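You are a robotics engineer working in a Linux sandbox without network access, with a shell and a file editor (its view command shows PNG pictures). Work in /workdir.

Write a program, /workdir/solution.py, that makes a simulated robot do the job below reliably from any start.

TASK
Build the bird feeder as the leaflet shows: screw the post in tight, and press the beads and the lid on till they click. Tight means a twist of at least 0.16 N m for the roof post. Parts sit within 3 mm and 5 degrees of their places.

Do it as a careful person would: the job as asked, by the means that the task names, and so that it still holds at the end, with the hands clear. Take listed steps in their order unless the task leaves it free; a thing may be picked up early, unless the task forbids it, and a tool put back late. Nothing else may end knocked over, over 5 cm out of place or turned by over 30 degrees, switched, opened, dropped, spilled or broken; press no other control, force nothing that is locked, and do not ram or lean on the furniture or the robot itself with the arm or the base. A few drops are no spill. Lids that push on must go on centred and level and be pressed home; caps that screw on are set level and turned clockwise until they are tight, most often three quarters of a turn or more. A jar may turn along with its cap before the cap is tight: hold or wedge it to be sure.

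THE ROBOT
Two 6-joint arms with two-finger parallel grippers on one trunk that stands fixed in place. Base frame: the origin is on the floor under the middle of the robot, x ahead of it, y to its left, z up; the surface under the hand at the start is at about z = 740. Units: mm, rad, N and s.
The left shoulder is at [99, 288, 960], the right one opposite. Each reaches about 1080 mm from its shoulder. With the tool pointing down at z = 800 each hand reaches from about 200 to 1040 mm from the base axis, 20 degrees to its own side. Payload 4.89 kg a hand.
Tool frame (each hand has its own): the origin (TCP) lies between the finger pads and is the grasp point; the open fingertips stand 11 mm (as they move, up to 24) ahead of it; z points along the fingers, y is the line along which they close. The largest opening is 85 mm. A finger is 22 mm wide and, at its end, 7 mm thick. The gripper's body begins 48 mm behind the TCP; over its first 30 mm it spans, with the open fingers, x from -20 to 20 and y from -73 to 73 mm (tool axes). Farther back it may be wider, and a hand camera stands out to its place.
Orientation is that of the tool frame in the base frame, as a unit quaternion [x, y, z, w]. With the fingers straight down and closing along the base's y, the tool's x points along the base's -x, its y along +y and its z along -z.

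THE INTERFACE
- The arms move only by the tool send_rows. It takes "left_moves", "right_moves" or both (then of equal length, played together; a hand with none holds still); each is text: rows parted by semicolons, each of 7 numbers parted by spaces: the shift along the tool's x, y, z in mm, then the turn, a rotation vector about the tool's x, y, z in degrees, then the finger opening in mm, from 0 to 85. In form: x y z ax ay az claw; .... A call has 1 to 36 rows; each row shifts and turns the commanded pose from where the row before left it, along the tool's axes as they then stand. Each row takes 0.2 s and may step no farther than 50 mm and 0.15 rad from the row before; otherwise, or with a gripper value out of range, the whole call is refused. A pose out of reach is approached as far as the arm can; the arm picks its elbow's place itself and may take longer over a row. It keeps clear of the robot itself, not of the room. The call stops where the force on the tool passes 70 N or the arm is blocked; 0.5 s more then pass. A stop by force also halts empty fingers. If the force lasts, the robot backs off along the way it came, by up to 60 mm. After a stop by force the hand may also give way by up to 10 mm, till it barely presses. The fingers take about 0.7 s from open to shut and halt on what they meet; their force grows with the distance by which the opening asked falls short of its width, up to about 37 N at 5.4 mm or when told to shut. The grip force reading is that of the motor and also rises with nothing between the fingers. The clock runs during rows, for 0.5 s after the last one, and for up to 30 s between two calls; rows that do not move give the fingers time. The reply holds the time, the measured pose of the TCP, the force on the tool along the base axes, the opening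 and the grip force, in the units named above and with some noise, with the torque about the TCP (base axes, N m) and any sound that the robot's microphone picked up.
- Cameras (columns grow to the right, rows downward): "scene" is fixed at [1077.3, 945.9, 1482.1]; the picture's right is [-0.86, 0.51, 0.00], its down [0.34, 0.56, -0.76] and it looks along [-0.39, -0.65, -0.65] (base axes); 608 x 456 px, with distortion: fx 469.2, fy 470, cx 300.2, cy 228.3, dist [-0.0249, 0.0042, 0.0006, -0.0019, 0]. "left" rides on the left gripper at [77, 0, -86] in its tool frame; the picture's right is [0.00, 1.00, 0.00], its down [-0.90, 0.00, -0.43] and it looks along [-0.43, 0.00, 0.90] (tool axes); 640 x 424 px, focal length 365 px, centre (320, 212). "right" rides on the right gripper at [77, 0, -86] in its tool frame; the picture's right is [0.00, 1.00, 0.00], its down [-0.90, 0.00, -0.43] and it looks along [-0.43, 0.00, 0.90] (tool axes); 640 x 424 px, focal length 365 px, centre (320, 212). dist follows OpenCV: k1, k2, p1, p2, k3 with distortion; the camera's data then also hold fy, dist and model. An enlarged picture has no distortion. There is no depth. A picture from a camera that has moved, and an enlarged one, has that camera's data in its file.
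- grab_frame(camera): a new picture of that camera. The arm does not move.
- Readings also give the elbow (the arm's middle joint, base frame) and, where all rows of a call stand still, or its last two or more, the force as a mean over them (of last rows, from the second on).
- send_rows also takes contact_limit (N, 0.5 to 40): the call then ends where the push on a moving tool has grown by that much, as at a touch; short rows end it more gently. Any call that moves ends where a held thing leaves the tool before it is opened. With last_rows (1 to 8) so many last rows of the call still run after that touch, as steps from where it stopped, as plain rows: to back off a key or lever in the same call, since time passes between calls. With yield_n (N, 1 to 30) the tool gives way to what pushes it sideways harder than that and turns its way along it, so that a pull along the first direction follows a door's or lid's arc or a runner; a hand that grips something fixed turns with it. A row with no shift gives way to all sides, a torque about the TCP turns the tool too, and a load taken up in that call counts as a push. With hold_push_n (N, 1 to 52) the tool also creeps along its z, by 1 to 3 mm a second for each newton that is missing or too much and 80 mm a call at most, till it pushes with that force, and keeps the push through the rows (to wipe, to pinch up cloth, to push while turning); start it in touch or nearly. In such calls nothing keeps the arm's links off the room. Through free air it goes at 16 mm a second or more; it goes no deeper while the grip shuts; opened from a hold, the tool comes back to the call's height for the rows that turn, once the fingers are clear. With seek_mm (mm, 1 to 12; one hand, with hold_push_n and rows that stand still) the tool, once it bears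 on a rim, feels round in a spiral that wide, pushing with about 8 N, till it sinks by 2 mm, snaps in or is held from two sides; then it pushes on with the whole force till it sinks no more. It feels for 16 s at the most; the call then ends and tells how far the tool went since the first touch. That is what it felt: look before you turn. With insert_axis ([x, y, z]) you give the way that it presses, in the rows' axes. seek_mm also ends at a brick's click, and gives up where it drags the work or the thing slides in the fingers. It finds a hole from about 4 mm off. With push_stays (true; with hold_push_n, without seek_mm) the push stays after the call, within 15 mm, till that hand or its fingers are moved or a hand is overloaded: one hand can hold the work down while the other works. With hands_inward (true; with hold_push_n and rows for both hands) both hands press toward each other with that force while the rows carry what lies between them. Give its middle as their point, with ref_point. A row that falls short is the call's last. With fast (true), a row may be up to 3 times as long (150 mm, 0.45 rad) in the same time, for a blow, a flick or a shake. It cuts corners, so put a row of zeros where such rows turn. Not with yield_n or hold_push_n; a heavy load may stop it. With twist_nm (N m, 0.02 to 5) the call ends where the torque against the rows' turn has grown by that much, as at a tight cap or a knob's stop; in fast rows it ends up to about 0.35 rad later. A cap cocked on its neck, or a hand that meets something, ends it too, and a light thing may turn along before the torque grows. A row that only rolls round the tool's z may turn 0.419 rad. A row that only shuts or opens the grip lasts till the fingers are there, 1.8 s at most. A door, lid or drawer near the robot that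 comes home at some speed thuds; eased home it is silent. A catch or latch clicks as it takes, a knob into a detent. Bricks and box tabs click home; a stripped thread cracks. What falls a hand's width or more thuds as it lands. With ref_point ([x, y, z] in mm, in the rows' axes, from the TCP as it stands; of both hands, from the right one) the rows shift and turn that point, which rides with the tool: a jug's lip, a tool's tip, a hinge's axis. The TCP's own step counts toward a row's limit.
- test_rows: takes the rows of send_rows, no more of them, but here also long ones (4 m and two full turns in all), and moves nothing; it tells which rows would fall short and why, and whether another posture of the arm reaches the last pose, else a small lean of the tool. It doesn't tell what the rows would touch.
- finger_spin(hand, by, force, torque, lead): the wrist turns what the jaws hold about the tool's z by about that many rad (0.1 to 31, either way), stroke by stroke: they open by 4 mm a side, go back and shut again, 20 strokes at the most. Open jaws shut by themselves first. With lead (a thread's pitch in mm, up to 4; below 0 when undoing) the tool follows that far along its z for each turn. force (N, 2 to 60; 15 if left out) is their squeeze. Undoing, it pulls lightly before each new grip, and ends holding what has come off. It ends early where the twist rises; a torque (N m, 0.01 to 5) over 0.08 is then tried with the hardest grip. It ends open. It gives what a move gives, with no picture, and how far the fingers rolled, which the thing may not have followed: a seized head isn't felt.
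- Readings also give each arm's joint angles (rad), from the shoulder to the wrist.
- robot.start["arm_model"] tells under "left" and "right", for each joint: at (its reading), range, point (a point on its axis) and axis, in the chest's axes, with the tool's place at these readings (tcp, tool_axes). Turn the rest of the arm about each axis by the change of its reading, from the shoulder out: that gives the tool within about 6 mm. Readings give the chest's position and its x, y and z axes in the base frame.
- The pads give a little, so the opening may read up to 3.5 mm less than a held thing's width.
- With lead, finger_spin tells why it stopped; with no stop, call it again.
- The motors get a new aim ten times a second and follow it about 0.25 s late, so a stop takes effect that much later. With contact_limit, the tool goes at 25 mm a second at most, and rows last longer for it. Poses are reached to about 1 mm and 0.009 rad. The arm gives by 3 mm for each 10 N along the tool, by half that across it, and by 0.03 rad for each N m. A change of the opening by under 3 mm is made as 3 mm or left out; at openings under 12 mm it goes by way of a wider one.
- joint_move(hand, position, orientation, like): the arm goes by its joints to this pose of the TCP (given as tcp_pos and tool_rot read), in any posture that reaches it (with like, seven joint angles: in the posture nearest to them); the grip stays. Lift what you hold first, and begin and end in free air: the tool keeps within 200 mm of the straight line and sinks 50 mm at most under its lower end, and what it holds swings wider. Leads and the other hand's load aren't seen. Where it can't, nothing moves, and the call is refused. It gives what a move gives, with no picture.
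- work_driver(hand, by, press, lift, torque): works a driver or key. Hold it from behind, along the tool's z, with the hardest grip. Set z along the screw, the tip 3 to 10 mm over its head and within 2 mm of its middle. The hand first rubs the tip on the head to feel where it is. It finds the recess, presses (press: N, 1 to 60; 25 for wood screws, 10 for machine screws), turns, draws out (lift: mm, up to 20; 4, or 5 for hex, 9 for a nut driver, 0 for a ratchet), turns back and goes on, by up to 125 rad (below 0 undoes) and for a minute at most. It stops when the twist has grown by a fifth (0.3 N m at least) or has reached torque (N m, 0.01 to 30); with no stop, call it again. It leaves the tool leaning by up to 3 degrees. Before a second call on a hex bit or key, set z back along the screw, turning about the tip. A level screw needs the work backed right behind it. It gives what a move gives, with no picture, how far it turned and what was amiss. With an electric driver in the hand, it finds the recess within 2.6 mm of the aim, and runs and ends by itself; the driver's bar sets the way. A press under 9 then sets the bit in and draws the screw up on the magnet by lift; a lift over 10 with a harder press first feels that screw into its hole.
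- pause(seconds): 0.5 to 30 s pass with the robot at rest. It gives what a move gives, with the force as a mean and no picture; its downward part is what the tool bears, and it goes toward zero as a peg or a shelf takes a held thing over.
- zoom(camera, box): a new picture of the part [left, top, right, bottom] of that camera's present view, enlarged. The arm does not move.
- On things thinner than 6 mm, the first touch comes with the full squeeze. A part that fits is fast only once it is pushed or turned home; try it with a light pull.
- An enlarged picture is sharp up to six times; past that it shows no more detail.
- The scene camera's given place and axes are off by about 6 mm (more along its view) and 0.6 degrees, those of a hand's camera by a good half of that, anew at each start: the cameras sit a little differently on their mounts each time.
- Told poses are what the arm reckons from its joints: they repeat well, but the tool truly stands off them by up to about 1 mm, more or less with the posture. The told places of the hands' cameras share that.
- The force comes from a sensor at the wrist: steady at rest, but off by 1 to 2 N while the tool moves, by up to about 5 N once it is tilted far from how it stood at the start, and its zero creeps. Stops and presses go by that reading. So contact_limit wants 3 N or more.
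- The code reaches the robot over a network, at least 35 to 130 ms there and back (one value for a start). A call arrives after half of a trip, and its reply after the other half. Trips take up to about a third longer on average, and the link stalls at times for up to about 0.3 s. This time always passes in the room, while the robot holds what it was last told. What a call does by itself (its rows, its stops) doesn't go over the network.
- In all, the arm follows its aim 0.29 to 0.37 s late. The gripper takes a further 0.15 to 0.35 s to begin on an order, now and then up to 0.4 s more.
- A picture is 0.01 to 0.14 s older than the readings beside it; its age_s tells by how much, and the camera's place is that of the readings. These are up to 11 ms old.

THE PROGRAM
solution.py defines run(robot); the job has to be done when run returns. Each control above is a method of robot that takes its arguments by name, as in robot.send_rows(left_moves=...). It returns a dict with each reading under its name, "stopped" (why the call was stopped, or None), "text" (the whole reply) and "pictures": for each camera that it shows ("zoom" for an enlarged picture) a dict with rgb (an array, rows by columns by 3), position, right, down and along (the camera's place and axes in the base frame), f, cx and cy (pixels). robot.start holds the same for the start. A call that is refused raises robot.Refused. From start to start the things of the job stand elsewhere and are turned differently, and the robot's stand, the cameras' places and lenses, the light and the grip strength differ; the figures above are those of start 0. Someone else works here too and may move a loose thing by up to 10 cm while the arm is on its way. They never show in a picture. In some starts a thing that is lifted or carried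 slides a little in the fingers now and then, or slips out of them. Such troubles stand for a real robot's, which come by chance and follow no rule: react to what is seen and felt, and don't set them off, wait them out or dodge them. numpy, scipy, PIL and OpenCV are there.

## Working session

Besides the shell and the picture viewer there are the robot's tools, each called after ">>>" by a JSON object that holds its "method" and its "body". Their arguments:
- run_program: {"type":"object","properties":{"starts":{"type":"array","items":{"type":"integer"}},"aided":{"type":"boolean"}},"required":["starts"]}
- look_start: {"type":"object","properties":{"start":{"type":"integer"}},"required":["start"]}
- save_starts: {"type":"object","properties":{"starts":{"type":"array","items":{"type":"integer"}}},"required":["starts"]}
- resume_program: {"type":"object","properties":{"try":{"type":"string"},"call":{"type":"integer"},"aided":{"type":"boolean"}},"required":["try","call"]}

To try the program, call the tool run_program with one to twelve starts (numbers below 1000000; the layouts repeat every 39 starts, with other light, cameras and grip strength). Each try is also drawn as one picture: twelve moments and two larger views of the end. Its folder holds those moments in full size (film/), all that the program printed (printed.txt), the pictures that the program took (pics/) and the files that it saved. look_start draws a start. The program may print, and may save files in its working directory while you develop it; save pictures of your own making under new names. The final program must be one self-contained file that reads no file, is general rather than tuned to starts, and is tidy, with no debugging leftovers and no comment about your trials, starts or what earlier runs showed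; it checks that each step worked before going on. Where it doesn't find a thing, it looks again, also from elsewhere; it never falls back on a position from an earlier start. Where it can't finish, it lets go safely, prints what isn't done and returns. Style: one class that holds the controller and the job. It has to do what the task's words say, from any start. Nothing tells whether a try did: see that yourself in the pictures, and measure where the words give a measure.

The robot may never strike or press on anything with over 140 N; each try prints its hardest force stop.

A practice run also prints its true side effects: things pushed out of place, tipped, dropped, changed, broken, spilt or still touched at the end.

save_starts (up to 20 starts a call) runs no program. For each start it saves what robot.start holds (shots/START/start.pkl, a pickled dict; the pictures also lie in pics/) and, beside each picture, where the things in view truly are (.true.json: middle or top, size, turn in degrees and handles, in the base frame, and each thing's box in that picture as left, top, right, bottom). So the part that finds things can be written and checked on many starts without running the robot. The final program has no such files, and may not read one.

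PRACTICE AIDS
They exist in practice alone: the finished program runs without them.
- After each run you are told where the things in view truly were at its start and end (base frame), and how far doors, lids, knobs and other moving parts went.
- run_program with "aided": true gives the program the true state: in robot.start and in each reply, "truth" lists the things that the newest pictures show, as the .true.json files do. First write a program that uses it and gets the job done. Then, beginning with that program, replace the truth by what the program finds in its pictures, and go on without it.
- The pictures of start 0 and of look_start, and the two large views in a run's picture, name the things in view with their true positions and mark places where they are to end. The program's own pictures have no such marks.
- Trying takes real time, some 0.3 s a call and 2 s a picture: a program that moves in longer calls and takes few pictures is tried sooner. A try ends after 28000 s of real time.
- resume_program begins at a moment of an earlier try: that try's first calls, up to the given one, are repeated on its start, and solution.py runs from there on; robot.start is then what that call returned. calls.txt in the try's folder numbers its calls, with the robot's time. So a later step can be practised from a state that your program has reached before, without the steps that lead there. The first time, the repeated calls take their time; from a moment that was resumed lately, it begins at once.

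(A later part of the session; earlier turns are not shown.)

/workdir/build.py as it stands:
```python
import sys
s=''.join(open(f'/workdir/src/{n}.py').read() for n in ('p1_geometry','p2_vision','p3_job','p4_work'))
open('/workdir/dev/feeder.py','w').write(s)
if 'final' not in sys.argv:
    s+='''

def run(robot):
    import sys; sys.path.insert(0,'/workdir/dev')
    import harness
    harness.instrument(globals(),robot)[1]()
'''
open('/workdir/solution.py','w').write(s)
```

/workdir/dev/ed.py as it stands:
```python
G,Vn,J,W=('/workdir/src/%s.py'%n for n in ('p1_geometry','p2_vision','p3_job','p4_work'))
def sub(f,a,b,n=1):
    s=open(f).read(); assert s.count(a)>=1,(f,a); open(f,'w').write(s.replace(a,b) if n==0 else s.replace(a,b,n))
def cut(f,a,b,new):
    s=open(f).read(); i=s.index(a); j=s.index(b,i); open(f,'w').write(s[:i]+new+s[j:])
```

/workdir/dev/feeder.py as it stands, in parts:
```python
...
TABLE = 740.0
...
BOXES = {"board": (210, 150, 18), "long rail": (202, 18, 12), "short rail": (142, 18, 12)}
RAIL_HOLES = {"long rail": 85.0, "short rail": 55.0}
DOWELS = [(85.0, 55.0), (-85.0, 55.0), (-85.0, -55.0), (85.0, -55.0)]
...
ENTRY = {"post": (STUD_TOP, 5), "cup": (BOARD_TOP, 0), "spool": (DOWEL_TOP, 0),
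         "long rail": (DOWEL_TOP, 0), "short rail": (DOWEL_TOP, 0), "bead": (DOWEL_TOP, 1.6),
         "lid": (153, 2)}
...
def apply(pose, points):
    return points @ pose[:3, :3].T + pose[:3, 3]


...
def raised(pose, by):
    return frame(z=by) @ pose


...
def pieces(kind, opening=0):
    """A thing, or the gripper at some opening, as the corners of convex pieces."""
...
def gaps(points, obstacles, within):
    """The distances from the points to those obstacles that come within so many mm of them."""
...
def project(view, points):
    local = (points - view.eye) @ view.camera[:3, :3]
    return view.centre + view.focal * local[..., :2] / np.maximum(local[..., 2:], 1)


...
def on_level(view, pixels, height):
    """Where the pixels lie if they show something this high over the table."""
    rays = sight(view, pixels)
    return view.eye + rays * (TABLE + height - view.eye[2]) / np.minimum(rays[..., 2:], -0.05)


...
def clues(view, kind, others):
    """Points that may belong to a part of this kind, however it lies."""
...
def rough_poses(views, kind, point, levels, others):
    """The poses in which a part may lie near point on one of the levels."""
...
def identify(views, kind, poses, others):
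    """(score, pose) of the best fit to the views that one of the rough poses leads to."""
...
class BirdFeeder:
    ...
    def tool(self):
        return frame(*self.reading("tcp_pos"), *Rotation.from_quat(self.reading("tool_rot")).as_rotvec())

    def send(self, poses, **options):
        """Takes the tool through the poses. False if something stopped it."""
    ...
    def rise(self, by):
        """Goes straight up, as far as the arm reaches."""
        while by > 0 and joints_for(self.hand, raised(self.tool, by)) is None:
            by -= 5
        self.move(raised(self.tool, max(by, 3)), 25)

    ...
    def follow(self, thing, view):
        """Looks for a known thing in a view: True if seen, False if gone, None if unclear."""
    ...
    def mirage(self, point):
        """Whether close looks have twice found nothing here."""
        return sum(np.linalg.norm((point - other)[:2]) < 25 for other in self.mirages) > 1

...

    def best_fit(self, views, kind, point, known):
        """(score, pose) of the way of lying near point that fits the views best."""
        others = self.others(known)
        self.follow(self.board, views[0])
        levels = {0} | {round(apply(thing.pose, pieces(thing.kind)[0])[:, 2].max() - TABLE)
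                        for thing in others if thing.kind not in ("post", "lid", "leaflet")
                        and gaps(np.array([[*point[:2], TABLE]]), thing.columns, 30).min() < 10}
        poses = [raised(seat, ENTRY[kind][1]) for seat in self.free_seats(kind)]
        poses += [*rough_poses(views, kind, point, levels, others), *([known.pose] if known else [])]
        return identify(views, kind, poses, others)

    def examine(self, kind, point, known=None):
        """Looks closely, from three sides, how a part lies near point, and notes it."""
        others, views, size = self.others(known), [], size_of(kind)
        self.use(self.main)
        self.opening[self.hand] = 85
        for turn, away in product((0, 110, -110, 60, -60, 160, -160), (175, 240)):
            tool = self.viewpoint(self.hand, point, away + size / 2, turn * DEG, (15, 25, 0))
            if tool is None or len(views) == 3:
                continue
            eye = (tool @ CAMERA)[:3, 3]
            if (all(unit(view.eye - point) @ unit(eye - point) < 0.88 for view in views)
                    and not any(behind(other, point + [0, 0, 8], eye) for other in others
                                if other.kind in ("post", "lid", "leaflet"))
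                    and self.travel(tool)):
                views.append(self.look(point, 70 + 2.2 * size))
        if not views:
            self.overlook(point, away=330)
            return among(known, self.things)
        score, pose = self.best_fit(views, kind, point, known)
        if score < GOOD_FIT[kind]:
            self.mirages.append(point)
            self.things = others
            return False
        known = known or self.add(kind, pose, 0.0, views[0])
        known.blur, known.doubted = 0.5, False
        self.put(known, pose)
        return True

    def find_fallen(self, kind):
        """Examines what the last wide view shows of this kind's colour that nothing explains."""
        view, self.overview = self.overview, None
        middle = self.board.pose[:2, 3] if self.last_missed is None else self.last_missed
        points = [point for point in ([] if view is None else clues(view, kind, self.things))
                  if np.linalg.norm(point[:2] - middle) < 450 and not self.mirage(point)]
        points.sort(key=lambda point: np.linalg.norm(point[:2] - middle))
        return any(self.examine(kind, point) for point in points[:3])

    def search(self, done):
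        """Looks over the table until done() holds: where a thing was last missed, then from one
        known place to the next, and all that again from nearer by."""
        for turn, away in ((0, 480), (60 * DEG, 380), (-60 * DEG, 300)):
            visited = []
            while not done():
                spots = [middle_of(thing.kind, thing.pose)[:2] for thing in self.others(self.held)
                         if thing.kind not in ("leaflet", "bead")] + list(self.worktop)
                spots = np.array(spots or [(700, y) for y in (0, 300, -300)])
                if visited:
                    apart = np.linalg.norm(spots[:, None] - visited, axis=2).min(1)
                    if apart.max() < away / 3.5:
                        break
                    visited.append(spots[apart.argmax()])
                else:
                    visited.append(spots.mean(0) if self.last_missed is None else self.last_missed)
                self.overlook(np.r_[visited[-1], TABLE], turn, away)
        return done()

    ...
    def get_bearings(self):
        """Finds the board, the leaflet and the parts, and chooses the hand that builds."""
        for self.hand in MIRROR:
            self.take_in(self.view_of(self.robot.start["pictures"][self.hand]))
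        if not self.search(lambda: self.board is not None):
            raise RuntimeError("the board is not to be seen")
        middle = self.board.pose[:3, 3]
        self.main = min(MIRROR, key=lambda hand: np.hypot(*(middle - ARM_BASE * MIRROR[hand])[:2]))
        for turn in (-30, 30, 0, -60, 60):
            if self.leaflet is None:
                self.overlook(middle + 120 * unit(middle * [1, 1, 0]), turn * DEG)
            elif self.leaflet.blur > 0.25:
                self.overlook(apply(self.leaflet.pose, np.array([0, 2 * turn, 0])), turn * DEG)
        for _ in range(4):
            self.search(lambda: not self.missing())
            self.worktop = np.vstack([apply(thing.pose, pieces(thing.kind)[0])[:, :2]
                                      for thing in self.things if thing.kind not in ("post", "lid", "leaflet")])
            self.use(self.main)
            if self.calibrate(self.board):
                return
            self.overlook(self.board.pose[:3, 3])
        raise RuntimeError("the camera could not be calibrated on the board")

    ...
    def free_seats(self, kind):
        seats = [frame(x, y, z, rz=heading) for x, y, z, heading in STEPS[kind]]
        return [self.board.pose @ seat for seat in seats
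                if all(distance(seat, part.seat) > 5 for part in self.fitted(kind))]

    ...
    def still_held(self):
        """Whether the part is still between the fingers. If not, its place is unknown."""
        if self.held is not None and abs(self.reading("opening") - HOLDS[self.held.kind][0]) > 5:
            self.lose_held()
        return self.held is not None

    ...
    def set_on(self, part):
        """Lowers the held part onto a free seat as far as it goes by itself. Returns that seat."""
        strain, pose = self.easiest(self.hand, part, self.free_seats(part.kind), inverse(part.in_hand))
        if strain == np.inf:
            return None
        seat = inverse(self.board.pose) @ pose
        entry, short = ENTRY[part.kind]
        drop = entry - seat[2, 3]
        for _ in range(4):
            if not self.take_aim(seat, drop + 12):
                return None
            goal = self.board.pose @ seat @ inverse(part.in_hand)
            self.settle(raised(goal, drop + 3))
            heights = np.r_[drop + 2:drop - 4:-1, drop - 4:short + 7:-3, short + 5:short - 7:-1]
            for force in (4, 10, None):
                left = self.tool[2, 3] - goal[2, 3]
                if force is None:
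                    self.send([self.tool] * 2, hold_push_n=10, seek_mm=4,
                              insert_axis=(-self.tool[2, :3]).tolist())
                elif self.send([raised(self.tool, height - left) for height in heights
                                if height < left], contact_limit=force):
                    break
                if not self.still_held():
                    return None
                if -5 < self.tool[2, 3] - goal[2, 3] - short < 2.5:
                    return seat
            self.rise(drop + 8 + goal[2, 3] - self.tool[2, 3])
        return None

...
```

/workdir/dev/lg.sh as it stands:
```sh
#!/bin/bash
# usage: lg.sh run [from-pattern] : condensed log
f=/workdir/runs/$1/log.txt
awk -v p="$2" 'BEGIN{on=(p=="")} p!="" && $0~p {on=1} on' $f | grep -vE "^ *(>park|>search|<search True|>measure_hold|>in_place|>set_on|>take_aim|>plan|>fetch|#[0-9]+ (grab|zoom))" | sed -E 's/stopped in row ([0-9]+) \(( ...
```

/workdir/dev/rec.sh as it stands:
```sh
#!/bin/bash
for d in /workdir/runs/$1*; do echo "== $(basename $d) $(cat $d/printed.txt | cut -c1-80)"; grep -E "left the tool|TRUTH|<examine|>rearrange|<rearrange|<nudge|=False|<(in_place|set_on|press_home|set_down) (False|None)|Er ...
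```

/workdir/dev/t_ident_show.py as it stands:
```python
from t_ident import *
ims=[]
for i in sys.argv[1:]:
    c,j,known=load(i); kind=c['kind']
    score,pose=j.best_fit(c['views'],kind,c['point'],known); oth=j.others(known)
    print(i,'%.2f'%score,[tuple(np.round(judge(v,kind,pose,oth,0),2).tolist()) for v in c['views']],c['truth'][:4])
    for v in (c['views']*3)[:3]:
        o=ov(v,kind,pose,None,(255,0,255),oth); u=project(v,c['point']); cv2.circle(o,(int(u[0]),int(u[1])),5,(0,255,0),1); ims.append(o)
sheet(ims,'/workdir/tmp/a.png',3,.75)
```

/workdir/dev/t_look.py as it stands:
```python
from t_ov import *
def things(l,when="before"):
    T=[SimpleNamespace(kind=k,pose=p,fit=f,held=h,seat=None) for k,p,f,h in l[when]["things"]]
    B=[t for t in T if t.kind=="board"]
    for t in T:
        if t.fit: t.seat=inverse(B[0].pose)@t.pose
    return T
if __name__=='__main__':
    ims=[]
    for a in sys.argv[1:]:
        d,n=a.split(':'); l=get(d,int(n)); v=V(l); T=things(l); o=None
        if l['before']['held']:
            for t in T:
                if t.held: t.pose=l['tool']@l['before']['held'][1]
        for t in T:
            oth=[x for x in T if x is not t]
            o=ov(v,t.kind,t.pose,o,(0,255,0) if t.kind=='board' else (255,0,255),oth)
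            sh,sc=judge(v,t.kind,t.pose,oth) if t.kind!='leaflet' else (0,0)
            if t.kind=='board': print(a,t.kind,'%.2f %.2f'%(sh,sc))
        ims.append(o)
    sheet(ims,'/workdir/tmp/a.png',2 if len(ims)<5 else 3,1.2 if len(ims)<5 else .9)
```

>>> {"method": "resume_program", "body": {"try": "026_start15", "call": 287, "aided": true}}

```text
start 15: the program ran to its end; ended at 872 s after 16 calls; force stops 0; side effects: none; picture: runs/029_start15/film.png
truly, at the start (base frame, mm): feeder board middle [788.0, 256.0, 780.0], turned -34.0 degrees; seed cup middle [885.0, 511.0, 763.0], turned 119.0 degrees; seed cup middle [956.0, 599.0, 763.0], turned 132.0 degrees; thread spool middle [638.0, 166.0, 754.0], turned -104.0 degrees; thread spool middle [529.0, -2.0, 754.0], turned -180.0 degrees; thread spool middle [547.0, -76.0, 754.0], turned -51.0 degrees; thread spool middle [392.0, 53.0, 754.0], turned 154.0 degrees; long rail middle [631.0, 78.0, 746.0], turned -46.0 degrees; long rail middle [704.0, -49.0, 746.0], turned -45.0 degrees; short rail middle [563.0, 84.0, 746.0], turned 130.0 degrees; short rail middle [634.0, -56.0, 746.0], turned -51.0 degrees; roof post middle [739.0, 434.0, 807.0], turned 130.0 degrees; wooden bead middle [824.0, 426.0, 751.0], turned 131.0 degrees; wooden bead middle [683.0, 140.0, 751.0], turned -72.0 degrees; wooden bead middle [436.0, 25.0, 751.0], turned -172.0 degrees; wooden bead middle [423.0, 122.0, 751.0], turned -13.0 degrees
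truly, at the end (base frame, mm): feeder board middle [788.0, 256.0, 780.0], turned -35.0 degrees; seed cup middle [750.0, 283.0, 774.0], turned 96.0 degrees; seed cup middle [826.0, 231.0, 774.0], turned -128.0 degrees; thread spool middle [687.0, 260.0, 772.0], turned -63.0 degrees; thread spool middle [888.0, 252.0, 772.0], turned -117.0 degrees; thread spool middle [825.0, 162.0, 772.0], turned 63.0 degrees; thread spool middle [750.0, 351.0, 772.0], turned -90.0 degrees; long rail middle [669.0, 97.0, 746.0], turned -38.0 degrees; long rail middle [704.0, -49.0, 746.0], turned -45.0 degrees; short rail middle [563.0, 84.0, 746.0], turned 130.0 degrees; short rail middle [634.0, -56.0, 746.0], turned -51.0 degrees; roof post middle [788.0, 256.0, 826.0], turned 119.0 degrees; wooden bead middle [824.0, 426.0, 751.0], turned 131.0 degrees; wooden bead middle [881.0, 496.0, 751.0], turned -101.0 degrees; wooden bead middle [436.0, 25.0, 751.0], turned -172.0 degrees; wooden bead middle [423.0, 122.0, 751.0], turned -13.0 degrees
Stopped: enough. Not fitted: long rail, short rail, bead, lid.
```

```bash
cd /workdir; grep -E "<examine|<tip_over|<mount" runs/029_start15/log.txt | cut -c1-140; grep -A9 ">tip_over" runs/029_start15/log.txt | cut -c1-140; mv dev/hook_next.py dev/hook.py; cat dev/hook.py
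```

```text
   <tip_over True #8 (0.2s)
 <examine True #16 long rail [668, 96, 746] t0 (12.5s)
   >tip_over long rail<671.1 102.6 749.2 y-210.3 t89.1>
    >park
    #1 l t836 n21  p[654.3, 123.2, 831.9] F[0.2, -0.6, 0.9] T0.0 o21.9 
    #2 l t840 n15 {'contact_limit': 6} p[653.8, 123.1, 777.8] F[0.5, -0.5, 1.2] T0.02 o21.9 
    #3 l t841 n1  p[653.8, 123.2, 777.9] F[0.0, -0.6, 1.4] T0.03 o11.9 
    #4 l t844 n9  p[636.5, 96.9, 772.4] F[2.1, -0.7, -0.1] T0.25 o11.9 
    #5 l t846 n11 {'contact_limit': 3} p[636.5, 96.8, 768.7] F[1.6, -1.0, 0.9] T0.28 o11.9 stopped in row 7 (left hand): the force on the to
    #6 l t847 n1  p[636.5, 96.8, 768.7] F[2.0, -0.8, 0.3] T0.27 o15.9 
    #7 l t849 n6  p[626.9, 84.6, 781.3] F[1.9, -1.1, -0.4] T0.25 o15.9 
    #8 l t850 n4  p[626.7, 84.4, 835.8] F[2.0, -1.3, -0.7] T0.27 o15.9 
SEED=5; PROB={'bead':.9,'short rail':.4,'post':.3,'lid':.9}
exec(open('/workdir/dev/hook_drop.py').read())
```

>>> {"method": "run_program", "body": {"starts": [0,8,12,19], "aided": true}}

```text
start 0: the program ran to its end; ended at 1981 s after 694 calls; force stops 0; side effects: none; picture: runs/030_start0/film.png
truly, at the start (base frame, mm): feeder board middle [702.0, 127.0, 780.0], turned -167.0 degrees; seed cup middle [770.0, 387.0, 763.0], turned -22.0 degrees; seed cup middle [821.0, 440.0, 763.0], turned -36.0 degrees; thread spool middle [641.0, 292.0, 754.0], turned -41.0 degrees; thread spool middle [516.0, 215.0, 754.0], turned 68.0 degrees; thread spool middle [441.0, 200.0, 754.0], turned 45.0 degrees; thread spool middle [337.0, -18.0, 754.0], turned 114.0 degrees; long rail middle [575.0, -10.0, 746.0], turned -42.0 degrees; long rail middle [468.0, 33.0, 746.0], turned 138.0 degrees; short rail middle [520.0, -86.0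, 746.0], turned -44.0 degrees; short rail middle [533.0, -202.0, 746.0], turned 131.0 degrees; roof post middle [894.0, 547.0, 754.0], turned 170.0 degrees; wooden bead middle [666.0, 341.0, 751.0], turned -152.0 degrees; wooden bead middle [598.0, 337.0, 751.0], turned 77.0 degrees; wooden bead middle [728.0, 332.0, 751.0], turned 153.0 degrees; wooden bead middle [472.0, 105.0, 751.0], turned 69.0 degrees
truly, at the end (base frame, mm): feeder board middle [671.0, 169.0, 780.0], turned -169.0 degrees; seed cup middle [625.0, 160.0, 774.0], turned -54.0 degrees; seed cup middle [717.0, 177.0, 774.0], turned 164.0 degrees; thread spool middle [577.0, 207.0, 772.0], turned -90.0 degrees; thread spool middle [765.0, 130.0, 772.0], turned -8.0 degrees; thread spool middle [597.0, 99.0, 772.0], turned 139.0 degrees; thread spool middle [744.0, 239.0, 772.0], turned 49.0 degrees; long rail middle [661.0, 223.0, 792.0], turned 10.0 degrees; long rail middle [682.0, 115.0, 792.0], turned -169.0 degrees; short rail middle [587.0, 154.0, 804.0], turned -79.0 degrees; short rail middle [754.0, 186.0, 804.0], turned 101.0 degrees; roof post middle [671.0, 169.0, 826.0], turned -62.0 degrees; wooden bead middle [598.0, 337.0, 751.0], turned 77.0 degrees; wooden bead middle [728.0, 332.0, 751.0], turned 153.0 degrees; wooden bead middle [472.0, 105.0, 751.0], turned 69.0 degrees; pot lid middle [922.0, 319.0, 764.0], turned 40.0 degrees
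Stopped: a bead is not to be seen. Not fitted: bead, lid.

start 8: the program ran to its end; ended at 1213 s after 449 calls; force stops 0; side effects: none; picture: runs/030_start8/film.png
truly, at the start (base frame, mm): feeder board middle [695.0, 133.0, 780.0], turned -132.0 degrees; seed cup middle [767.0, 392.0, 763.0], turned -82.0 degrees; seed cup middle [841.0, 510.0, 763.0], turned -33.0 degrees; thread spool middle [695.0, 368.0, 754.0], turned 21.0 degrees; thread spool middle [357.0, 56.0, 754.0], turned 173.0 degrees; thread spool middle [459.0, 197.0, 754.0], turned 20.0 degrees; thread spool middle [395.0, 106.0, 754.0], turned -91.0 degrees; long rail middle [407.0, 22.0, 746.0], turned -131.0 degrees; long rail middle [575.0, -45.0, 746.0], turned -49.0 degrees; short rail middle [537.0, -72.0, 746.0], turned -41.0 degrees; short rail middle [508.0, -112.0, 746.0], turned -43.0 degrees; roof post middle [541.0, 166.0, 807.0], turned 135.0 degrees; wooden bead middle [840.0, 98.0, 751.0], turned 42.0 degrees; wooden bead middle [594.0, 191.0, 751.0], turned 151.0 degrees; wooden bead middle [591.0, 280.0, 751.0], turned 102.0 degrees; wooden bead middle [653.0, -18.0, 751.0], turned 48.0 degrees
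truly, at the end (base frame, mm): feeder board middle [698.0, 133.0, 780.0], turned -131.0 degrees; seed cup middle [668.0, 98.0, 774.0], turned -79.0 degrees; seed cup middle [728.0, 168.0, 774.0], turned -150.0 degrees; thread spool middle [600.0, 106.0, 772.0], turned 10.0 degrees; thread spool middle [683.0, 33.0, 772.0], turned 146.0 degrees; thread spool middle [795.0, 161.0, 772.0], turned -5.0 degrees; thread spool middle [712.0, 233.0, 772.0], turned -139.0 degrees; long rail middle [739.0, 98.0, 792.0], turned -131.0 degrees; long rail middle [656.0, 170.0, 792.0], turned 48.0 degrees; short rail middle [641.0, 70.0, 804.0], turned -41.0 degrees; short rail middle [753.0, 197.0, 804.0], turned -41.0 degrees; roof post middle [698.0, 133.0, 826.0], turned 143.0 degrees; wooden bead middle [600.0, 106.0, 821.0], turned 15.0 degrees; wooden bead middle [683.0, 33.0, 821.0], turned 159.0 degrees; wooden bead middle [713.0, 233.0, 821.0], turned 65.0 degrees; wooden bead middle [795.0, 161.0, 821.0], turned -39.0 degrees
The bird feeder is built.

start 12: the program ran to its end; ended at 322 s after 131 calls; force stops 0; side effects: bf post on the floor; picture: runs/030_start12/film.png
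truly, at the start (base frame, mm): feeder board middle [682.0, 145.0, 780.0], turned -135.0 degrees; seed cup middle [738.0, 318.0, 763.0], turned 60.0 degrees; seed cup middle [681.0, 429.0, 763.0], turned -10.0 degrees; thread spool middle [610.0, -92.0, 754.0], turned 39.0 degrees; thread spool middle [588.0, 268.0, 754.0], turned -77.0 degrees; thread spool middle [383.0, 136.0, 754.0], turned -178.0 degrees; thread spool middle [517.0, 101.0, 754.0], turned -49.0 degrees; long rail middle [724.0, -1.0, 746.0], turned 58.0 degrees; long rail middle [519.0, 32.0, 746.0], turned -45.0 degrees; short rail middle [534.0, -94.0, 746.0], turned -50.0 degrees; short rail middle [482.0, -173.0, 746.0], turned -45.0 degrees; roof post middle [872.0, 133.0, 754.0], turned -57.0 degrees; wooden bead middle [631.0, 307.0, 751.0], turned -124.0 degrees; wooden bead middle [767.0, 498.0, 751.0], turned -112.0 degrees; wooden bead middle [558.0, 182.0, 751.0], turned -134.0 degrees; wooden bead middle [457.0, -30.0, 751.0], turned -149.0 degrees
truly, at the end (base frame, mm): feeder board middle [682.0, 145.0, 780.0], turned -135.0 degrees; seed cup middle [738.0, 318.0, 763.0], turned 60.0 degrees; seed cup middle [681.0, 429.0, 763.0], turned -10.0 degrees; thread spool middle [610.0, -92.0, 754.0], turned 39.0 degrees; thread spool middle [588.0, 268.0, 754.0], turned -77.0 degrees; thread spool middle [383.0, 136.0, 754.0], turned -178.0 degrees; thread spool middle [517.0, 101.0, 754.0], turned -49.0 degrees; long rail middle [724.0, -1.0, 746.0], turned 58.0 degrees; long rail middle [519.0, 32.0, 746.0], turned -45.0 degrees; short rail middle [534.0, -94.0, 746.0], turned -50.0 degrees; short rail middle [482.0, -173.0, 746.0], turned -45.0 degrees; roof post middle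 [515.0, 167.0, 13.0], turned -87.0 degrees; wooden bead middle [631.0, 307.0, 751.0], turned -124.0 degrees; wooden bead middle [767.0, 498.0, 751.0], turned -112.0 degrees; wooden bead middle [558.0, 182.0, 751.0], turned -134.0 degrees; wooden bead middle [457.0, -30.0, 751.0], turned -149.0 degrees
Stopped: a post is not to be seen. Not fitted: post, cup, spool, long rail, short rail, bead, lid.

start 19: the program ran to its end; ended at 1406 s after 512 calls; force stops 0; side effects: none; picture: runs/030_start19/film.png
truly, at the start (base frame, mm): feeder board middle [728.0, 255.0, 780.0], turned -136.0 degrees; seed cup middle [891.0, 654.0, 763.0], turned 122.0 degrees; seed cup middle [706.0, 444.0, 763.0], turned 41.0 degrees; thread spool middle [452.0, 184.0, 754.0], turned -16.0 degrees; thread spool middle [595.0, 275.0, 754.0], turned -111.0 degrees; thread spool middle [504.0, 74.0, 754.0], turned 11.0 degrees; thread spool middle [388.0, 224.0, 754.0], turned -71.0 degrees; long rail middle [596.0, 140.0, 746.0], turned -56.0 degrees; long rail middle [583.0, 74.0, 746.0], turned -45.0 degrees; short rail middle [536.0, -27.0, 746.0], turned -40.0 degrees; short rail middle [463.0, -36.0, 746.0], turned -37.0 degrees; roof post middle [817.0, 567.0, 754.0], turned -11.0 degrees; wooden bead middle [862.0, 231.0, 751.0], turned 48.0 degrees; wooden bead middle [519.0, 273.0, 751.0], turned 3.0 degrees; wooden bead middle [633.0, 436.0, 751.0], turned 0.0 degrees; wooden bead middle [456.0, 108.0, 751.0], turned 14.0 degrees
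truly, at the end (base frame, mm): feeder board middle [729.0, 254.0, 780.0], turned -136.0 degrees; seed cup middle [763.0, 286.0, 774.0], turned -14.0 degrees; seed cup middle [695.0, 222.0, 774.0], turned 43.0 degrees; thread spool middle [829.0, 272.0, 772.0], turned -32.0 degrees; thread spool middle [629.0, 235.0, 772.0], turned -97.0 degrees; thread spool middle [753.0, 352.0, 772.0], turned -55.0 degrees; thread spool middle [705.0, 155.0, 772.0], turned -118.0 degrees; long rail middle [691.0, 294.0, 792.0], turned 43.0 degrees; long rail middle [767.0, 214.0, 792.0], turned 44.0 degrees; short rail middle [667.0, 196.0, 804.0], turned -46.0 degrees; short rail middle [791.0, 313.0, 804.0], turned -47.0 degrees; roof post middle [729.0, 254.0, 826.0], turned 139.0 degrees; wooden bead middle [772.0, 218.0, 809.0], turned 50.0 degrees; wooden bead middle [519.0, 273.0, 751.0], turned 3.0 degrees; wooden bead middle [633.0, 436.0, 751.0], turned 0.0 degrees; wooden bead middle [456.0, 108.0, 751.0], turned 14.0 degrees
Stopped: a bead is not to be seen. Not fitted: bead, lid.
```

```bash
cd /workdir; dev/rec.sh 030 | cut -c1-170
```

```text
== 030_start0 Stopped: a bead is not to be seen. Not fitted: bead, lid.

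>rearrange post<887.3 483.0 756.4 y82.8 t91.3>
<rearrange True #51 2.9s
>rearrange post<657.7 -50.8 756.4 y67.2 t91.3>
DROP post at [699.  48. 875.]
<set_down False #58 0.2s
<rearrange False #58 1.2s
ex True #66 post [732, -35, 755] t92 9.6s T post, [732, -35, 754], 91, -55)]
>rearrange post<690.3 -87.6 757.1 y51.6 t91.6>
<rearrange None #66 0.2s
>rearrange long rail<574.8 -9.8 740.0 y-42.4 t0.0>
<rearrange True #82 2.5s
>rearrange post<690.3 -87.6 757.1 y51.6 t91.6>
<rearrange None #82 0.2s
<nudge True #87 0.1s
ex True #95 post [685, -88, 755] t91 9.5s T post, [685, -88, 754], 91, -44)]
>rearrange post<654.1 -147.7 756.7 y62.7 t91.5>
<rearrange None #95 0.2s
<nudge True #100 0.1s
ex True #108 post [658, -60, 755] t91 10.2s T post, [658, -60, 754], 91, -27)]
>rearrange post<626.7 -119.9 756.2 y62.8 t91.1>
<rearrange None #108 0.2s
>rearrange short rail<518.9 -84.9 740.0 y-224.4 t0.0>
<rearrange True #122 2.4s
>rearrange post<626.7 -119.9 756.2 y62.8 t91.1>
<rearrange None #122 0.2s
<nudge True #127 0.1s
ex True #135 post [623, -69, 755] t91 9.8s T post, [624, -70, 754], 91, -16)]
>rearrange post<604.9 -134.2 756.1 y74.1 t91.0>
<rearrange None #135 0.2s
<nudge True #140 0.1s
ex True #148 post [664, 2, 755] t91 10.1s T post, [665, 1, 754], 91, -18)]
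>rearrange post<644.3 -62.9 756.2 y72.7 t91.1>
<rearrange True #163 3.1s
ex True #169 post [503, 153, 808] t0 9.7s T post, [504, 153, 807], 0, -82)]
ex True #259 cup [819, 439, 763] t0 6.6s T cup, [819, 439, 763], 0, -42)]
ex True #337 long rail [538, 32, 746] t0 11.8s T long rail, [538, 31, 746], 0, -35), (long rail, [468, 33, 746], 0, 138)]
ex True #376 short rail [484, -67, 746] t1 12.9s T short rail, [484, -67, 746], 0, -30)]
#395 l t1145 n3  p[518.6, -184.9, 808.9] F[0.6, 0.6, -1.7] T-0.04 o0.0 stopped in row 3 (left hand): the held thing left
ex True #405 short rail [533, -203, 746] t0 13.9s T short rail, [533, -203, 746], 0, 133)]
<set_on None #448 5.2s
ex True #463 short rail [603, -26, 746] t0 16.0s T short rail, [603, -26, 746], 0, 150)]
DROP short rail at [583. -15. 951.]
<set_on None #470 0.6s
ex True #478 short rail [601, -25, 746] t0 16.9s T short rail, [601, -25, 746], 0, 150)]
DROP bead at [622. 153. 929.]
<set_on None #498 0.5s
ex False #502 1.2s T bead, [631, 178, 808], 0, 114)]
ex False #510 1.2s T bead, [631, 178, 808], 0, 114)]
ex False #520 6.4s T bead, [631, 178, 808], 0, 114)]
ex False #528 9.2s T bead, [631, 178, 808], 0, 114)]
ex False #532 1.1s T bead, [631, 178, 808], 0, 114)]
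ex True #540 bead [631, 178, 808] t0 6.9s T bead, [631, 178, 808], 0, 114)]
DROP bead at [627. 178. 931.]
<set_on None #547 0.1s
ex False #551 1.0s T bead, [632, 181, 808], 0, 81)]
ex False #561 7.8s T bead, [632, 181, 808], 0, 81)]
ex False #571 4.1s T bead, [632, 181, 808], 0, 81)]
ex False #579 7.5s T bead, [632, 181, 808], 0, 81)]
ex False #583 1.0s T bead, [632, 181, 808], 0, 81)]
ex True #591 bead [632, 181, 808] t0 7.1s T bead, [632, 181, 808], 0, 81)]
DROP bead at [576. 214. 886.]
<set_on None #598 0.1s
ex False #614 6.7s T bead, [614, 197, 769], 132, 76)]
ex False #622 6.8s T bead, [614, 197, 769], 132, 76)]
== 030_start12 Stopped: a post is not to be seen. Not fitted: post, cup, spool, long rail, shor

>rearrange post<921.6 173.6 756.4 y-144.6 t91.3>
<rearrange True #40 3.7s
DROP post at [441. 200. 889.]
<set_on None #47 0.1s
== 030_start19 Stopped: a bead is not to be seen. Not fitted: bead, lid.

>rearrange post<825.5 634.5 756.4 y-98.3 t91.3>
<rearrange True #46 3.9s
ex True #61 post [805, 484, 808] t0 9.8s T post, [805, 484, 807], 0, 147)]
#231 l t603 n36  p[564.1, 165.3, 812.8] F[-0.9, 0.1, 0.3] T-0.04 o0.0 stopped in row 9 (left hand): the held thing left 
<set_on None #231 0.6s
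ex True #239 long rail [568, 167, 746] t0 13.1s T long rail, [568, 167, 746], 0, -49)]
DROP short rail at [761. 504. 880.]
<set_on None #296 0.8s
ex True #304 short rail [771, 510, 746] t0 12.9s T short rail, [771, 510, 746], 0, -44)]
DROP short rail at [863. 412. 844.]
<set_on None #311 0.2s
ex True #319 short rail [878, 396, 746] t0 13.1s T short rail, [878, 396, 746], 0, -46)]
DROP bead at [861. 230. 858.]
<set_on None #340 0.1s
ex True #348 bead [861, 230, 751] t0 5.3s T bead, [861, 230, 751], 0, 52)]
DROP bead at [861. 231. 859.]
<set_on None #355 0.1s
ex True #363 bead [861, 231, 751] t0 4.9s T bead, [861, 231, 751], 0, 65)]
DROP bead at [771. 217. 859.]
<set_on None #370 0.1s
ex False #378 5.2s T bead, [772, 218, 809], 0, 50)]
ex False #394 5.3s T bead, [772, 218, 809], 0, 50)]
ex False #404 5.5s T bead, [772, 218, 809], 0, 50)]
ex False #418 8.6s T bead, [772, 218, 809], 0, 50)]
ex False #435 7.5s T bead, [772, 218, 809], 0, 50)]
ex False #448 4.5s T bead, [772, 218, 809], 0, 50)]
ex False #459 10.1s T bead, [772, 218, 809], 0, 50)]
ex False #470 6.2s T bead, [772, 218, 809], 0, 50)]
ex False #496 7.1s T bead, [772, 218, 809], 0, 50)]
ex False #506 7.6s T bead, [772, 218, 809], 0, 50)]
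== 030_start8 The bird feeder is built.

#33 l t88 n19  p[694, 133, 888.7] F[-1.4, -0.5, -0.1] T0.02 o0.0 stopped in row 14 (left hand): the held thing left the 
<set_on None #33 0.2s
ex True #41 post [656, 142, 826] t0 16.7s T post, [656, 142, 825], 0, 132)]
ex True #260 bead [594, 192, 751] t0 6.2s T bead, [594, 191, 751], 0, 151), (bead, [591, 280, 751], 0, 102)]
DROP bead at [678.  34. 929.]
<set_on None #267 0.4s
ex True #275 bead [679, 34, 823] t0 4.7s T bead, [679, 33, 823], 0, 152), (bead, [653, -18, 751], 0, 48)]
DROP bead at [679.  34. 929.]
<set_on None #282 0.1s
ex True #290 bead [679, 34, 823] t0 4.5s T bead, [680, 33, 823], 0, 153), (bead, [653, -18, 751], 0, 48)]
DROP bead at [679.  34. 929.]
<set_on None #297 0.1s
ex True #305 bead [679, 34, 823] t0 4.4s T bead, [680, 33, 823], 0, 145), (bead, [653, -18, 751], 0, 48)]
DROP bead at [680.  34. 929.]
<set_on None #312 0.1s
ex True #320 bead [678, 35, 823] t0 4.3s T bead, [680, 34, 821], 0, 164), (bead, [653, -18, 751], 0, 48)]
ex True #368 bead [652, -17, 751] t0 5.8s T bead, [682, 33, 821], 0, 159), (bead, [653, -18, 751], 0, 48)]
DROP lid at [738. 381. 830.]
<set_on None #417 1.9s
ex True #425 lid [773, 352, 765] t1 16.4s T ]
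```

```bash
cd /workdir; W=175 dev/lg.sh 030_start0 "#405 " | head -75
```

```text
 <examine True #405 short rail [533, -203, 746] t0
 TRUTH [('short rail', [533.0, -203.0, 746.0], 0, 133.0)]
 >mount_part short rail<532.9 -202.5 740.0 y-227.3 t0.0>
   <plan [<532.9 -202.5 740.0 y-47.3 t0.0>,<-21.7 0.0 28.2 y0.0 t170.0>] #405
   #406 l t1188 n22  p[518.6, -186.8, 823.1] F[0.3, 0.6, -1.1] T-0.02 o28.0 
   #408 l t1192 n11 {'contact_limit': 6} p[518.4, -185.5, 768.7] F[0.8, 0.7, -0.8] T-0.01 o28.0 
   #409 l t1194 n1  p[518.4, -185.5, 768.7] F[0.9, 0.4, -0.8] T-0.01 o18.1 
   #410 l t1195 n3  p[518.1, -185.5, 808.3] F[0.9, 0.5, -1.8] T-0.05 o18.1 
  <fetch True #410
    #411 l t1203 n36  p[751.0, 201.4, 887.4] F[0.5, 0.7, -1.0] T-0.04 o18.1 
    #412 l t1205 n5  p[751.4, 202.3, 862.1] F[0.5, 0.3, -1.6] T-0.05 o18.1 
    <measure_hold True short rail d[-0.1, 0.36, 5.87] rot[0.0, 4.4, -0.0]
   <take_aim True board<670.3 167.5 740.0 y10.1 t0.0>
   #415 l t1208 n4  p[748.8, 207.5, 855.8] F[0.7, 1.0, -1.5] T-0.02 o18.1 
   #416 l t1210 n4  p[748.6, 207.5, 855.8] F[0.7, 0.8, -1.7] T-0.06 o18.1 
   #417 l t1211 n4  p[749.6, 208.2, 855.6] F[0.7, 0.6, -1.5] T-0.05 o18.1 
   #418 l t1212 n4  p[749.0, 207.2, 855.6] F[0.9, 0.3, -1.1] T-0.04 o18.1 
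   #419 l t1216 n22 {'contact_limit': 4} p[749.0, 206.4, 841.1] F[0.8, 0.5, -1.6] T-0.02 o18.1 STOP12 touch
   #420 l t1219 n13 {'contact_limit': 10} p[749.2, 206.8, 828.1] F[-0.5, 0.6, 5.0] T-0.04 o18.1 
   #421 l t1220 n3  p[749.3, 206.8, 856.7] F[0.6, 0.6, -2.0] T-0.06 o18.1 
    #422 l t1223 n13  p[749.5, 207.0, 864.6] F[1.0, 0.6, -2.1] T-0.08 o18.1 
    <measure_hold True short rail d[0.21, -0.18, 0.03] rot[0.0, -0.5, 0.1]
   <take_aim True board<670.6 168.1 740.0 y10.2 t0.0>
   #425 l t1227 n5  p[749.0, 208.8, 856.6] F[0.8, 0.8, -1.5] T-0.03 o18.1 
   #426 l t1228 n5  p[749.6, 208.0, 856.1] F[1.1, 0.1, -1.3] T-0.03 o18.1 
   #427 l t1231 n22 {'contact_limit': 4} p[749.9, 207.2, 848.1] F[0.3, 0.3, -1.6] T-0.02 o18.1 STOP9 touch
   #428 l t1234 n15 {'contact_limit': 10} p[749.5, 207.3, 828.2] F[-0.4, 0.3, 4.7] T-0.06 o18.1 
   #429 l t1236 n3  p[749.7, 207.2, 857.8] F[0.7, 0.5, -2.2] T-0.06 o18.1 
    #430 l t1239 n13  p[749.9, 208.3, 864.9] F[0.7, 0.5, -2.1] T-0.07 o18.1 
    <measure_hold True short rail d[-0.19, 0.32, -0.19] rot[-0.0, -0.3, -0.1]
   <take_aim True board<670.7 168.5 740.0 y10.3 t0.0>
   #433 l t1242 n4  p[748.9, 208.7, 856.2] F[1.2, 0.7, -1.5] T-0.07 o18.1 
   #434 l t1244 n4  p[749.9, 208.1, 855.5] F[0.6, 0.4, -1.2] T-0.02 o18.1 
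   #435 l t1245 n4  p[748.6, 208.7, 856.0] F[0.9, 0.4, -1.4] T-0.05 o18.1 
   #436 l t1246 n4  p[749.9, 208.1, 856.5] F[0.8, 0.5, -1.4] T-0.02 o18.1 
   #437 l t1250 n22 {'contact_limit': 4} p[750.1, 207.8, 841.5] F[1.0, -0.1, -1.8] T-0.07 o18.1 STOP11 touch
   #438 l t1253 n13 {'contact_limit': 10} p[750.0, 208.0, 828.1] F[-1.2, 0.4, 5.0] T-0.04 o18.1 
   #439 l t1254 n3  p[750.0, 208.1, 857.5] F[0.9, 0.5, -1.7] T-0.06 o18.1 
    #440 l t1257 n13  p[749.2, 208.4, 865.3] F[0.8, 0.7, -2.1] T-0.05 o18.1 
    <measure_hold True short rail d[0.08, -0.13, 0.03] rot[-0.0, -0.1, -0.1]
   <take_aim True board<670.8 169.1 740.0 y10.4 t0.0>
   #443 l t1261 n5  p[749.2, 209.0, 856.0] F[1.0, 0.3, -1.5] T-0.05 o18.1 
   #444 l t1262 n5  p[749.7, 209.7, 855.6] F[1.0, 0.3, -1.7] T-0.07 o18.1 
   #445 l t1264 n5  p[749.4, 209.5, 856.5] F[0.7, 1.0, -1.3] T-0.03 o18.1 
   #446 l t1267 n22 {'contact_limit': 4} p[749.9, 209.6, 850.4] F[0.8, 1.1, 0.8] T-0.06 o18.1 STOP9 touch
   #447 l t1271 n17 {'contact_limit': 10} p[749.8, 208.6, 828.3] F[-1.3, 0.1, 7.5] T-0.05 o18.1 
   #448 l t1272 n3  p[749.5, 208.2, 856.8] F[1.2, 0.6, -1.7] T-0.09 o18.1 
  <set_on None #448
 <mount_part False #448
 >put_away
  >set_down [48]
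   #449 l t1281 n36  p[618.4, -18.5, 813.3] F[1.0, 0.9, -0.9] T-0.04 o18.1 
   #450 l t1284 n11  p[582.5, -13.0, 813.9] F[0.7, 1.1, -1.3] T-0.07 o18.1 
   <measure_hold True short rail d[-0.15, -0.1, -0.14] rot[0.1, -0.2, 0.2]
   #453 l t1286 n6  p[582.4, -14.6, 778.7] F[1.0, 1.0, -1.2] T-0.01 o18.1 
   #454 l t1289 n21 {'contact_limit': 3} p[582.5, -14.7, 770.2] F[0.5, 0.9, -1.0] T-0.04 o18.1 STOP11 touch
   #455 l t1290 n1  p[582.6, -14.7, 770.2] F[0.8, 0.8, -1.3] T-0.04 o28.0 
   #456 l t1292 n4  p[582.6, -14.5, 845.4] F[1.0, 1.0, -1.5] T-0.06 o28.0 
  <set_down True #457
 <put_away None #457
 >examine short rail [603.43, -26.47, 746.0] short rail<603.4 -26.5 740.0 y-30.2 t0.0>
  #458 l t1295 n7  p[567.9, 2.8, 883.4] F[1.1, 0.8, -1.6] T-0.04 o85.3 
  #460 l t1300 n21  p[587.6, -69.8, 882.1] F[-0.2, 0.8, -0.8] T-0.04 o85.3 
  #462 l t1308 n36  p[643.2, -3.5, 884.2] F[-0.8, -0.1, -1.3] T-0.03 o85.3 
 <examine True #463 short rail [603, -26, 746] t0
 TRUTH [('short rail', [603.0, -26.0, 746.0], 0, 150.0)]
 >mount_part short rail<603.2 -26.2 740.0 y-209.9 t0.0>
   <plan [<603.2 -26.2 740.0 y-29.9 t0.0>,<-21.7 0.0 28.2 y0.0 t170.0>] #463
   #464 l t1330 n23  p[584.0, -14.6, 823.4] F[1.0, 1.0, -1.3] T-0.04 o28.0 
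   #466 l t1335 n12 {'contact_limit': 6} p[584.3, -14.9, 768.9] F[0.6, 1.1, -1.2] T-0.02 o28.0 
   #467 l t1336 n1  p[584.3, -14.9, 769.0] F[0.7, 0.9, -1.1] T-0.03 o18.1 
   #468 l t1338 n3  p[583.1, -14.9, 808.8] F[1.2, 0.5, -2.3] T-0.05 o18.1 
  <fetch True #468
    #469 l t1341 n11  p[598.2, -2.2, 950.9] F[0.8, 0.8, -1.7] T-0.05 o32.1 
    FORCED left the tool short rail at [583. -15. 951.]
```

```bash
cd /workdir/dev; python3 - <<'E'
from ed import *
cut(J,'    def best_fit(','    def examine(','''    def levels(self, others, point=None):
        """The heights at which a part can lie on the other things, or on those near a point."""
        return {0} | {round(apply(thing.pose, pieces(thing.kind)[0])[:, 2].max() - TABLE)
                      for thing in others if thing.kind not in TALL and
                      (point is None or gaps(point[None] * [1, 1, 0] + [0, 0, TABLE],
                                             thing.columns, 30).min() < 10)}

    def best_fit(self, views, kind, point, known):
        """(score, pose) of the way of lying near point that fits the views best."""
        others = self.others(known)
        self.follow(self.board, views[0])
        poses = [raised(seat, ENTRY[kind][1]) for seat in self.free_seats(kind)]
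        poses += rough_poses(views, kind, point, self.levels(others, point), others)
        return identify(views, kind, poses + ([known.pose] if known else []), others)

''')
cut(J,'        points = [point for point in ([] if view is None','    def search(','''        points = []
        for clue in [] if view is None else clues(view, kind, self.things):
            for level in sorted(self.levels(self.things), reverse=True):
                point = on_level(view, project(view, clue), level + 15)
                if (level in self.levels(self.things, point) and not self.mirage(point)
                        and np.linalg.norm(point[:2] - middle) < 450
                        and all(np.linalg.norm(point - other) > 25 for other in points)):
                    points.append(point)
        points.sort(key=lambda point: np.linalg.norm(point[:2] - middle))
        return any(self.examine(kind, point) for point in points[:4])

''')
sub(J,'np.linalg.norm((point - other)[:2]) < 25 for other in self.mirages','np.linalg.norm(point - other) < 25 for other in self.mirages')
sub(J,'if other.kind in ("post", "lid", "leaflet"))','if other.kind in TALL)')
sub(J,'if thing.kind not in ("post", "lid", "leaflet")])','if thing.kind not in TALL])')
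sub(G,'RAIL_HOLES =','TALL = ("post", "lid", "leaflet")\nRAIL_HOLES =')
cut(W,'            heights = np.r_','            self.rise(drop + 8','''            heights = np.r_[drop + 2:drop - 4:-1, drop - 4:short + 7:-3, short + 5:short - 9:-1]
            left = drop + 3
            for force in (4, 10, None):
                if force is None:
                    self.send([self.tool] * 2, hold_push_n=10, seek_mm=4,
                              insert_axis=(-self.tool[2, :3]).tolist())
                else:
                    self.send([raised(self.tool, height - left) for height in heights
                               if height < left], contact_limit=force)
                if not self.still_held():
                    return None
                left = self.tool[2, 3] - goal[2, 3]
                if left < short - 5:
                    break
                if left < short + 2.5:
                    return seat
''')
sub(W,'            left = drop + 3\n','            left = self.tool[2, 3] - goal[2, 3]\n')
E
cd ..; python3 build.py; cd dev; python3 t_ident.py collect 030; python3 t_ident_show.py 0300:614 0300:622 03019:378 2>&1 | tail; W=150 ./lg.sh 030_start0 "#492 " | grep -E "#49[2-8]|lookout|take_aim"
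```

```text
45
0300:614 0.27 [(0.0, 0.0), (0.46, 0.75), (0.0, 0.0)] [([614.0, 197.0, 769.0], 132, 76.0), ([598.0, 337.0, 751.0], 0, 77.0), ([728.0, 332.0, 751.0], 0, 153.0), ([472.0, 105.0, 751.0], 0, 69.0)]
0300:622 0.29 [(0.13, 0.61), (0.44, 0.65), (0.0, 0.0)] [([614.0, 197.0, 769.0], 132, 76.0), ([598.0, 337.0, 751.0], 0, 77.0), ([728.0, 332.0, 751.0], 0, 153.0), ([472.0, 105.0, 751.0], 0, 69.0)]
03019:378 0.13 [(0.47, 0.63), (1.0, 0.06), (0.98, 0.01)] [([772.0, 218.0, 809.0], 0, 50.0), ([519.0, 273.0, 751.0], 0, 3.0), ([633.0, 436.0, 751.0], 0, 0.0), ([456.0, 108.0, 751.0], 0, 14.0)]
   #492 l t1419 n17  p[665.3, 340.1, 822.4] F[-0.2, 0.0, -1.1] T-0.03 o32.1 
   #494 l t1424 n12 {'contact_limit': 6} p[665.1, 341.4, 766.5] F[-0.3, 0.4, -1.0] T-0.03 o32.1 
   #495 l t1425 n1  p[665.1, 341.4, 766.6] F[0.1, 0.4, -0.6] T-0.03 o21.6 
   #496 l t1426 n3  p[665.2, 341.4, 806.7] F[0.6, 0.0, -1.2] T-0.05 o21.6 
  <fetch True #496
    #497 l t1433 n28  p[617.0, 140.4, 927.9] F[0.5, 0.4, -1.2] T-0.02 o36.0 heard: thud
    <lose_held None #497
    #498 l t1434 n1  p[617.0, 140.5, 927.7] F[0.1, 0.5, -1.1] T-0.03 o0.0 
   <take_aim False board<670.9 169.3 740.0 y10.6 t0.0>
  <set_on None #498
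 <mount_part False #498
 <put_away None #498
  <find_fallen False #498
   <take_aim False board<670.4 169.1 740.0 y10.6 t0.0>
   <take_aim False board<670.7 169.2 740.0 y10.6 t0.0>
```

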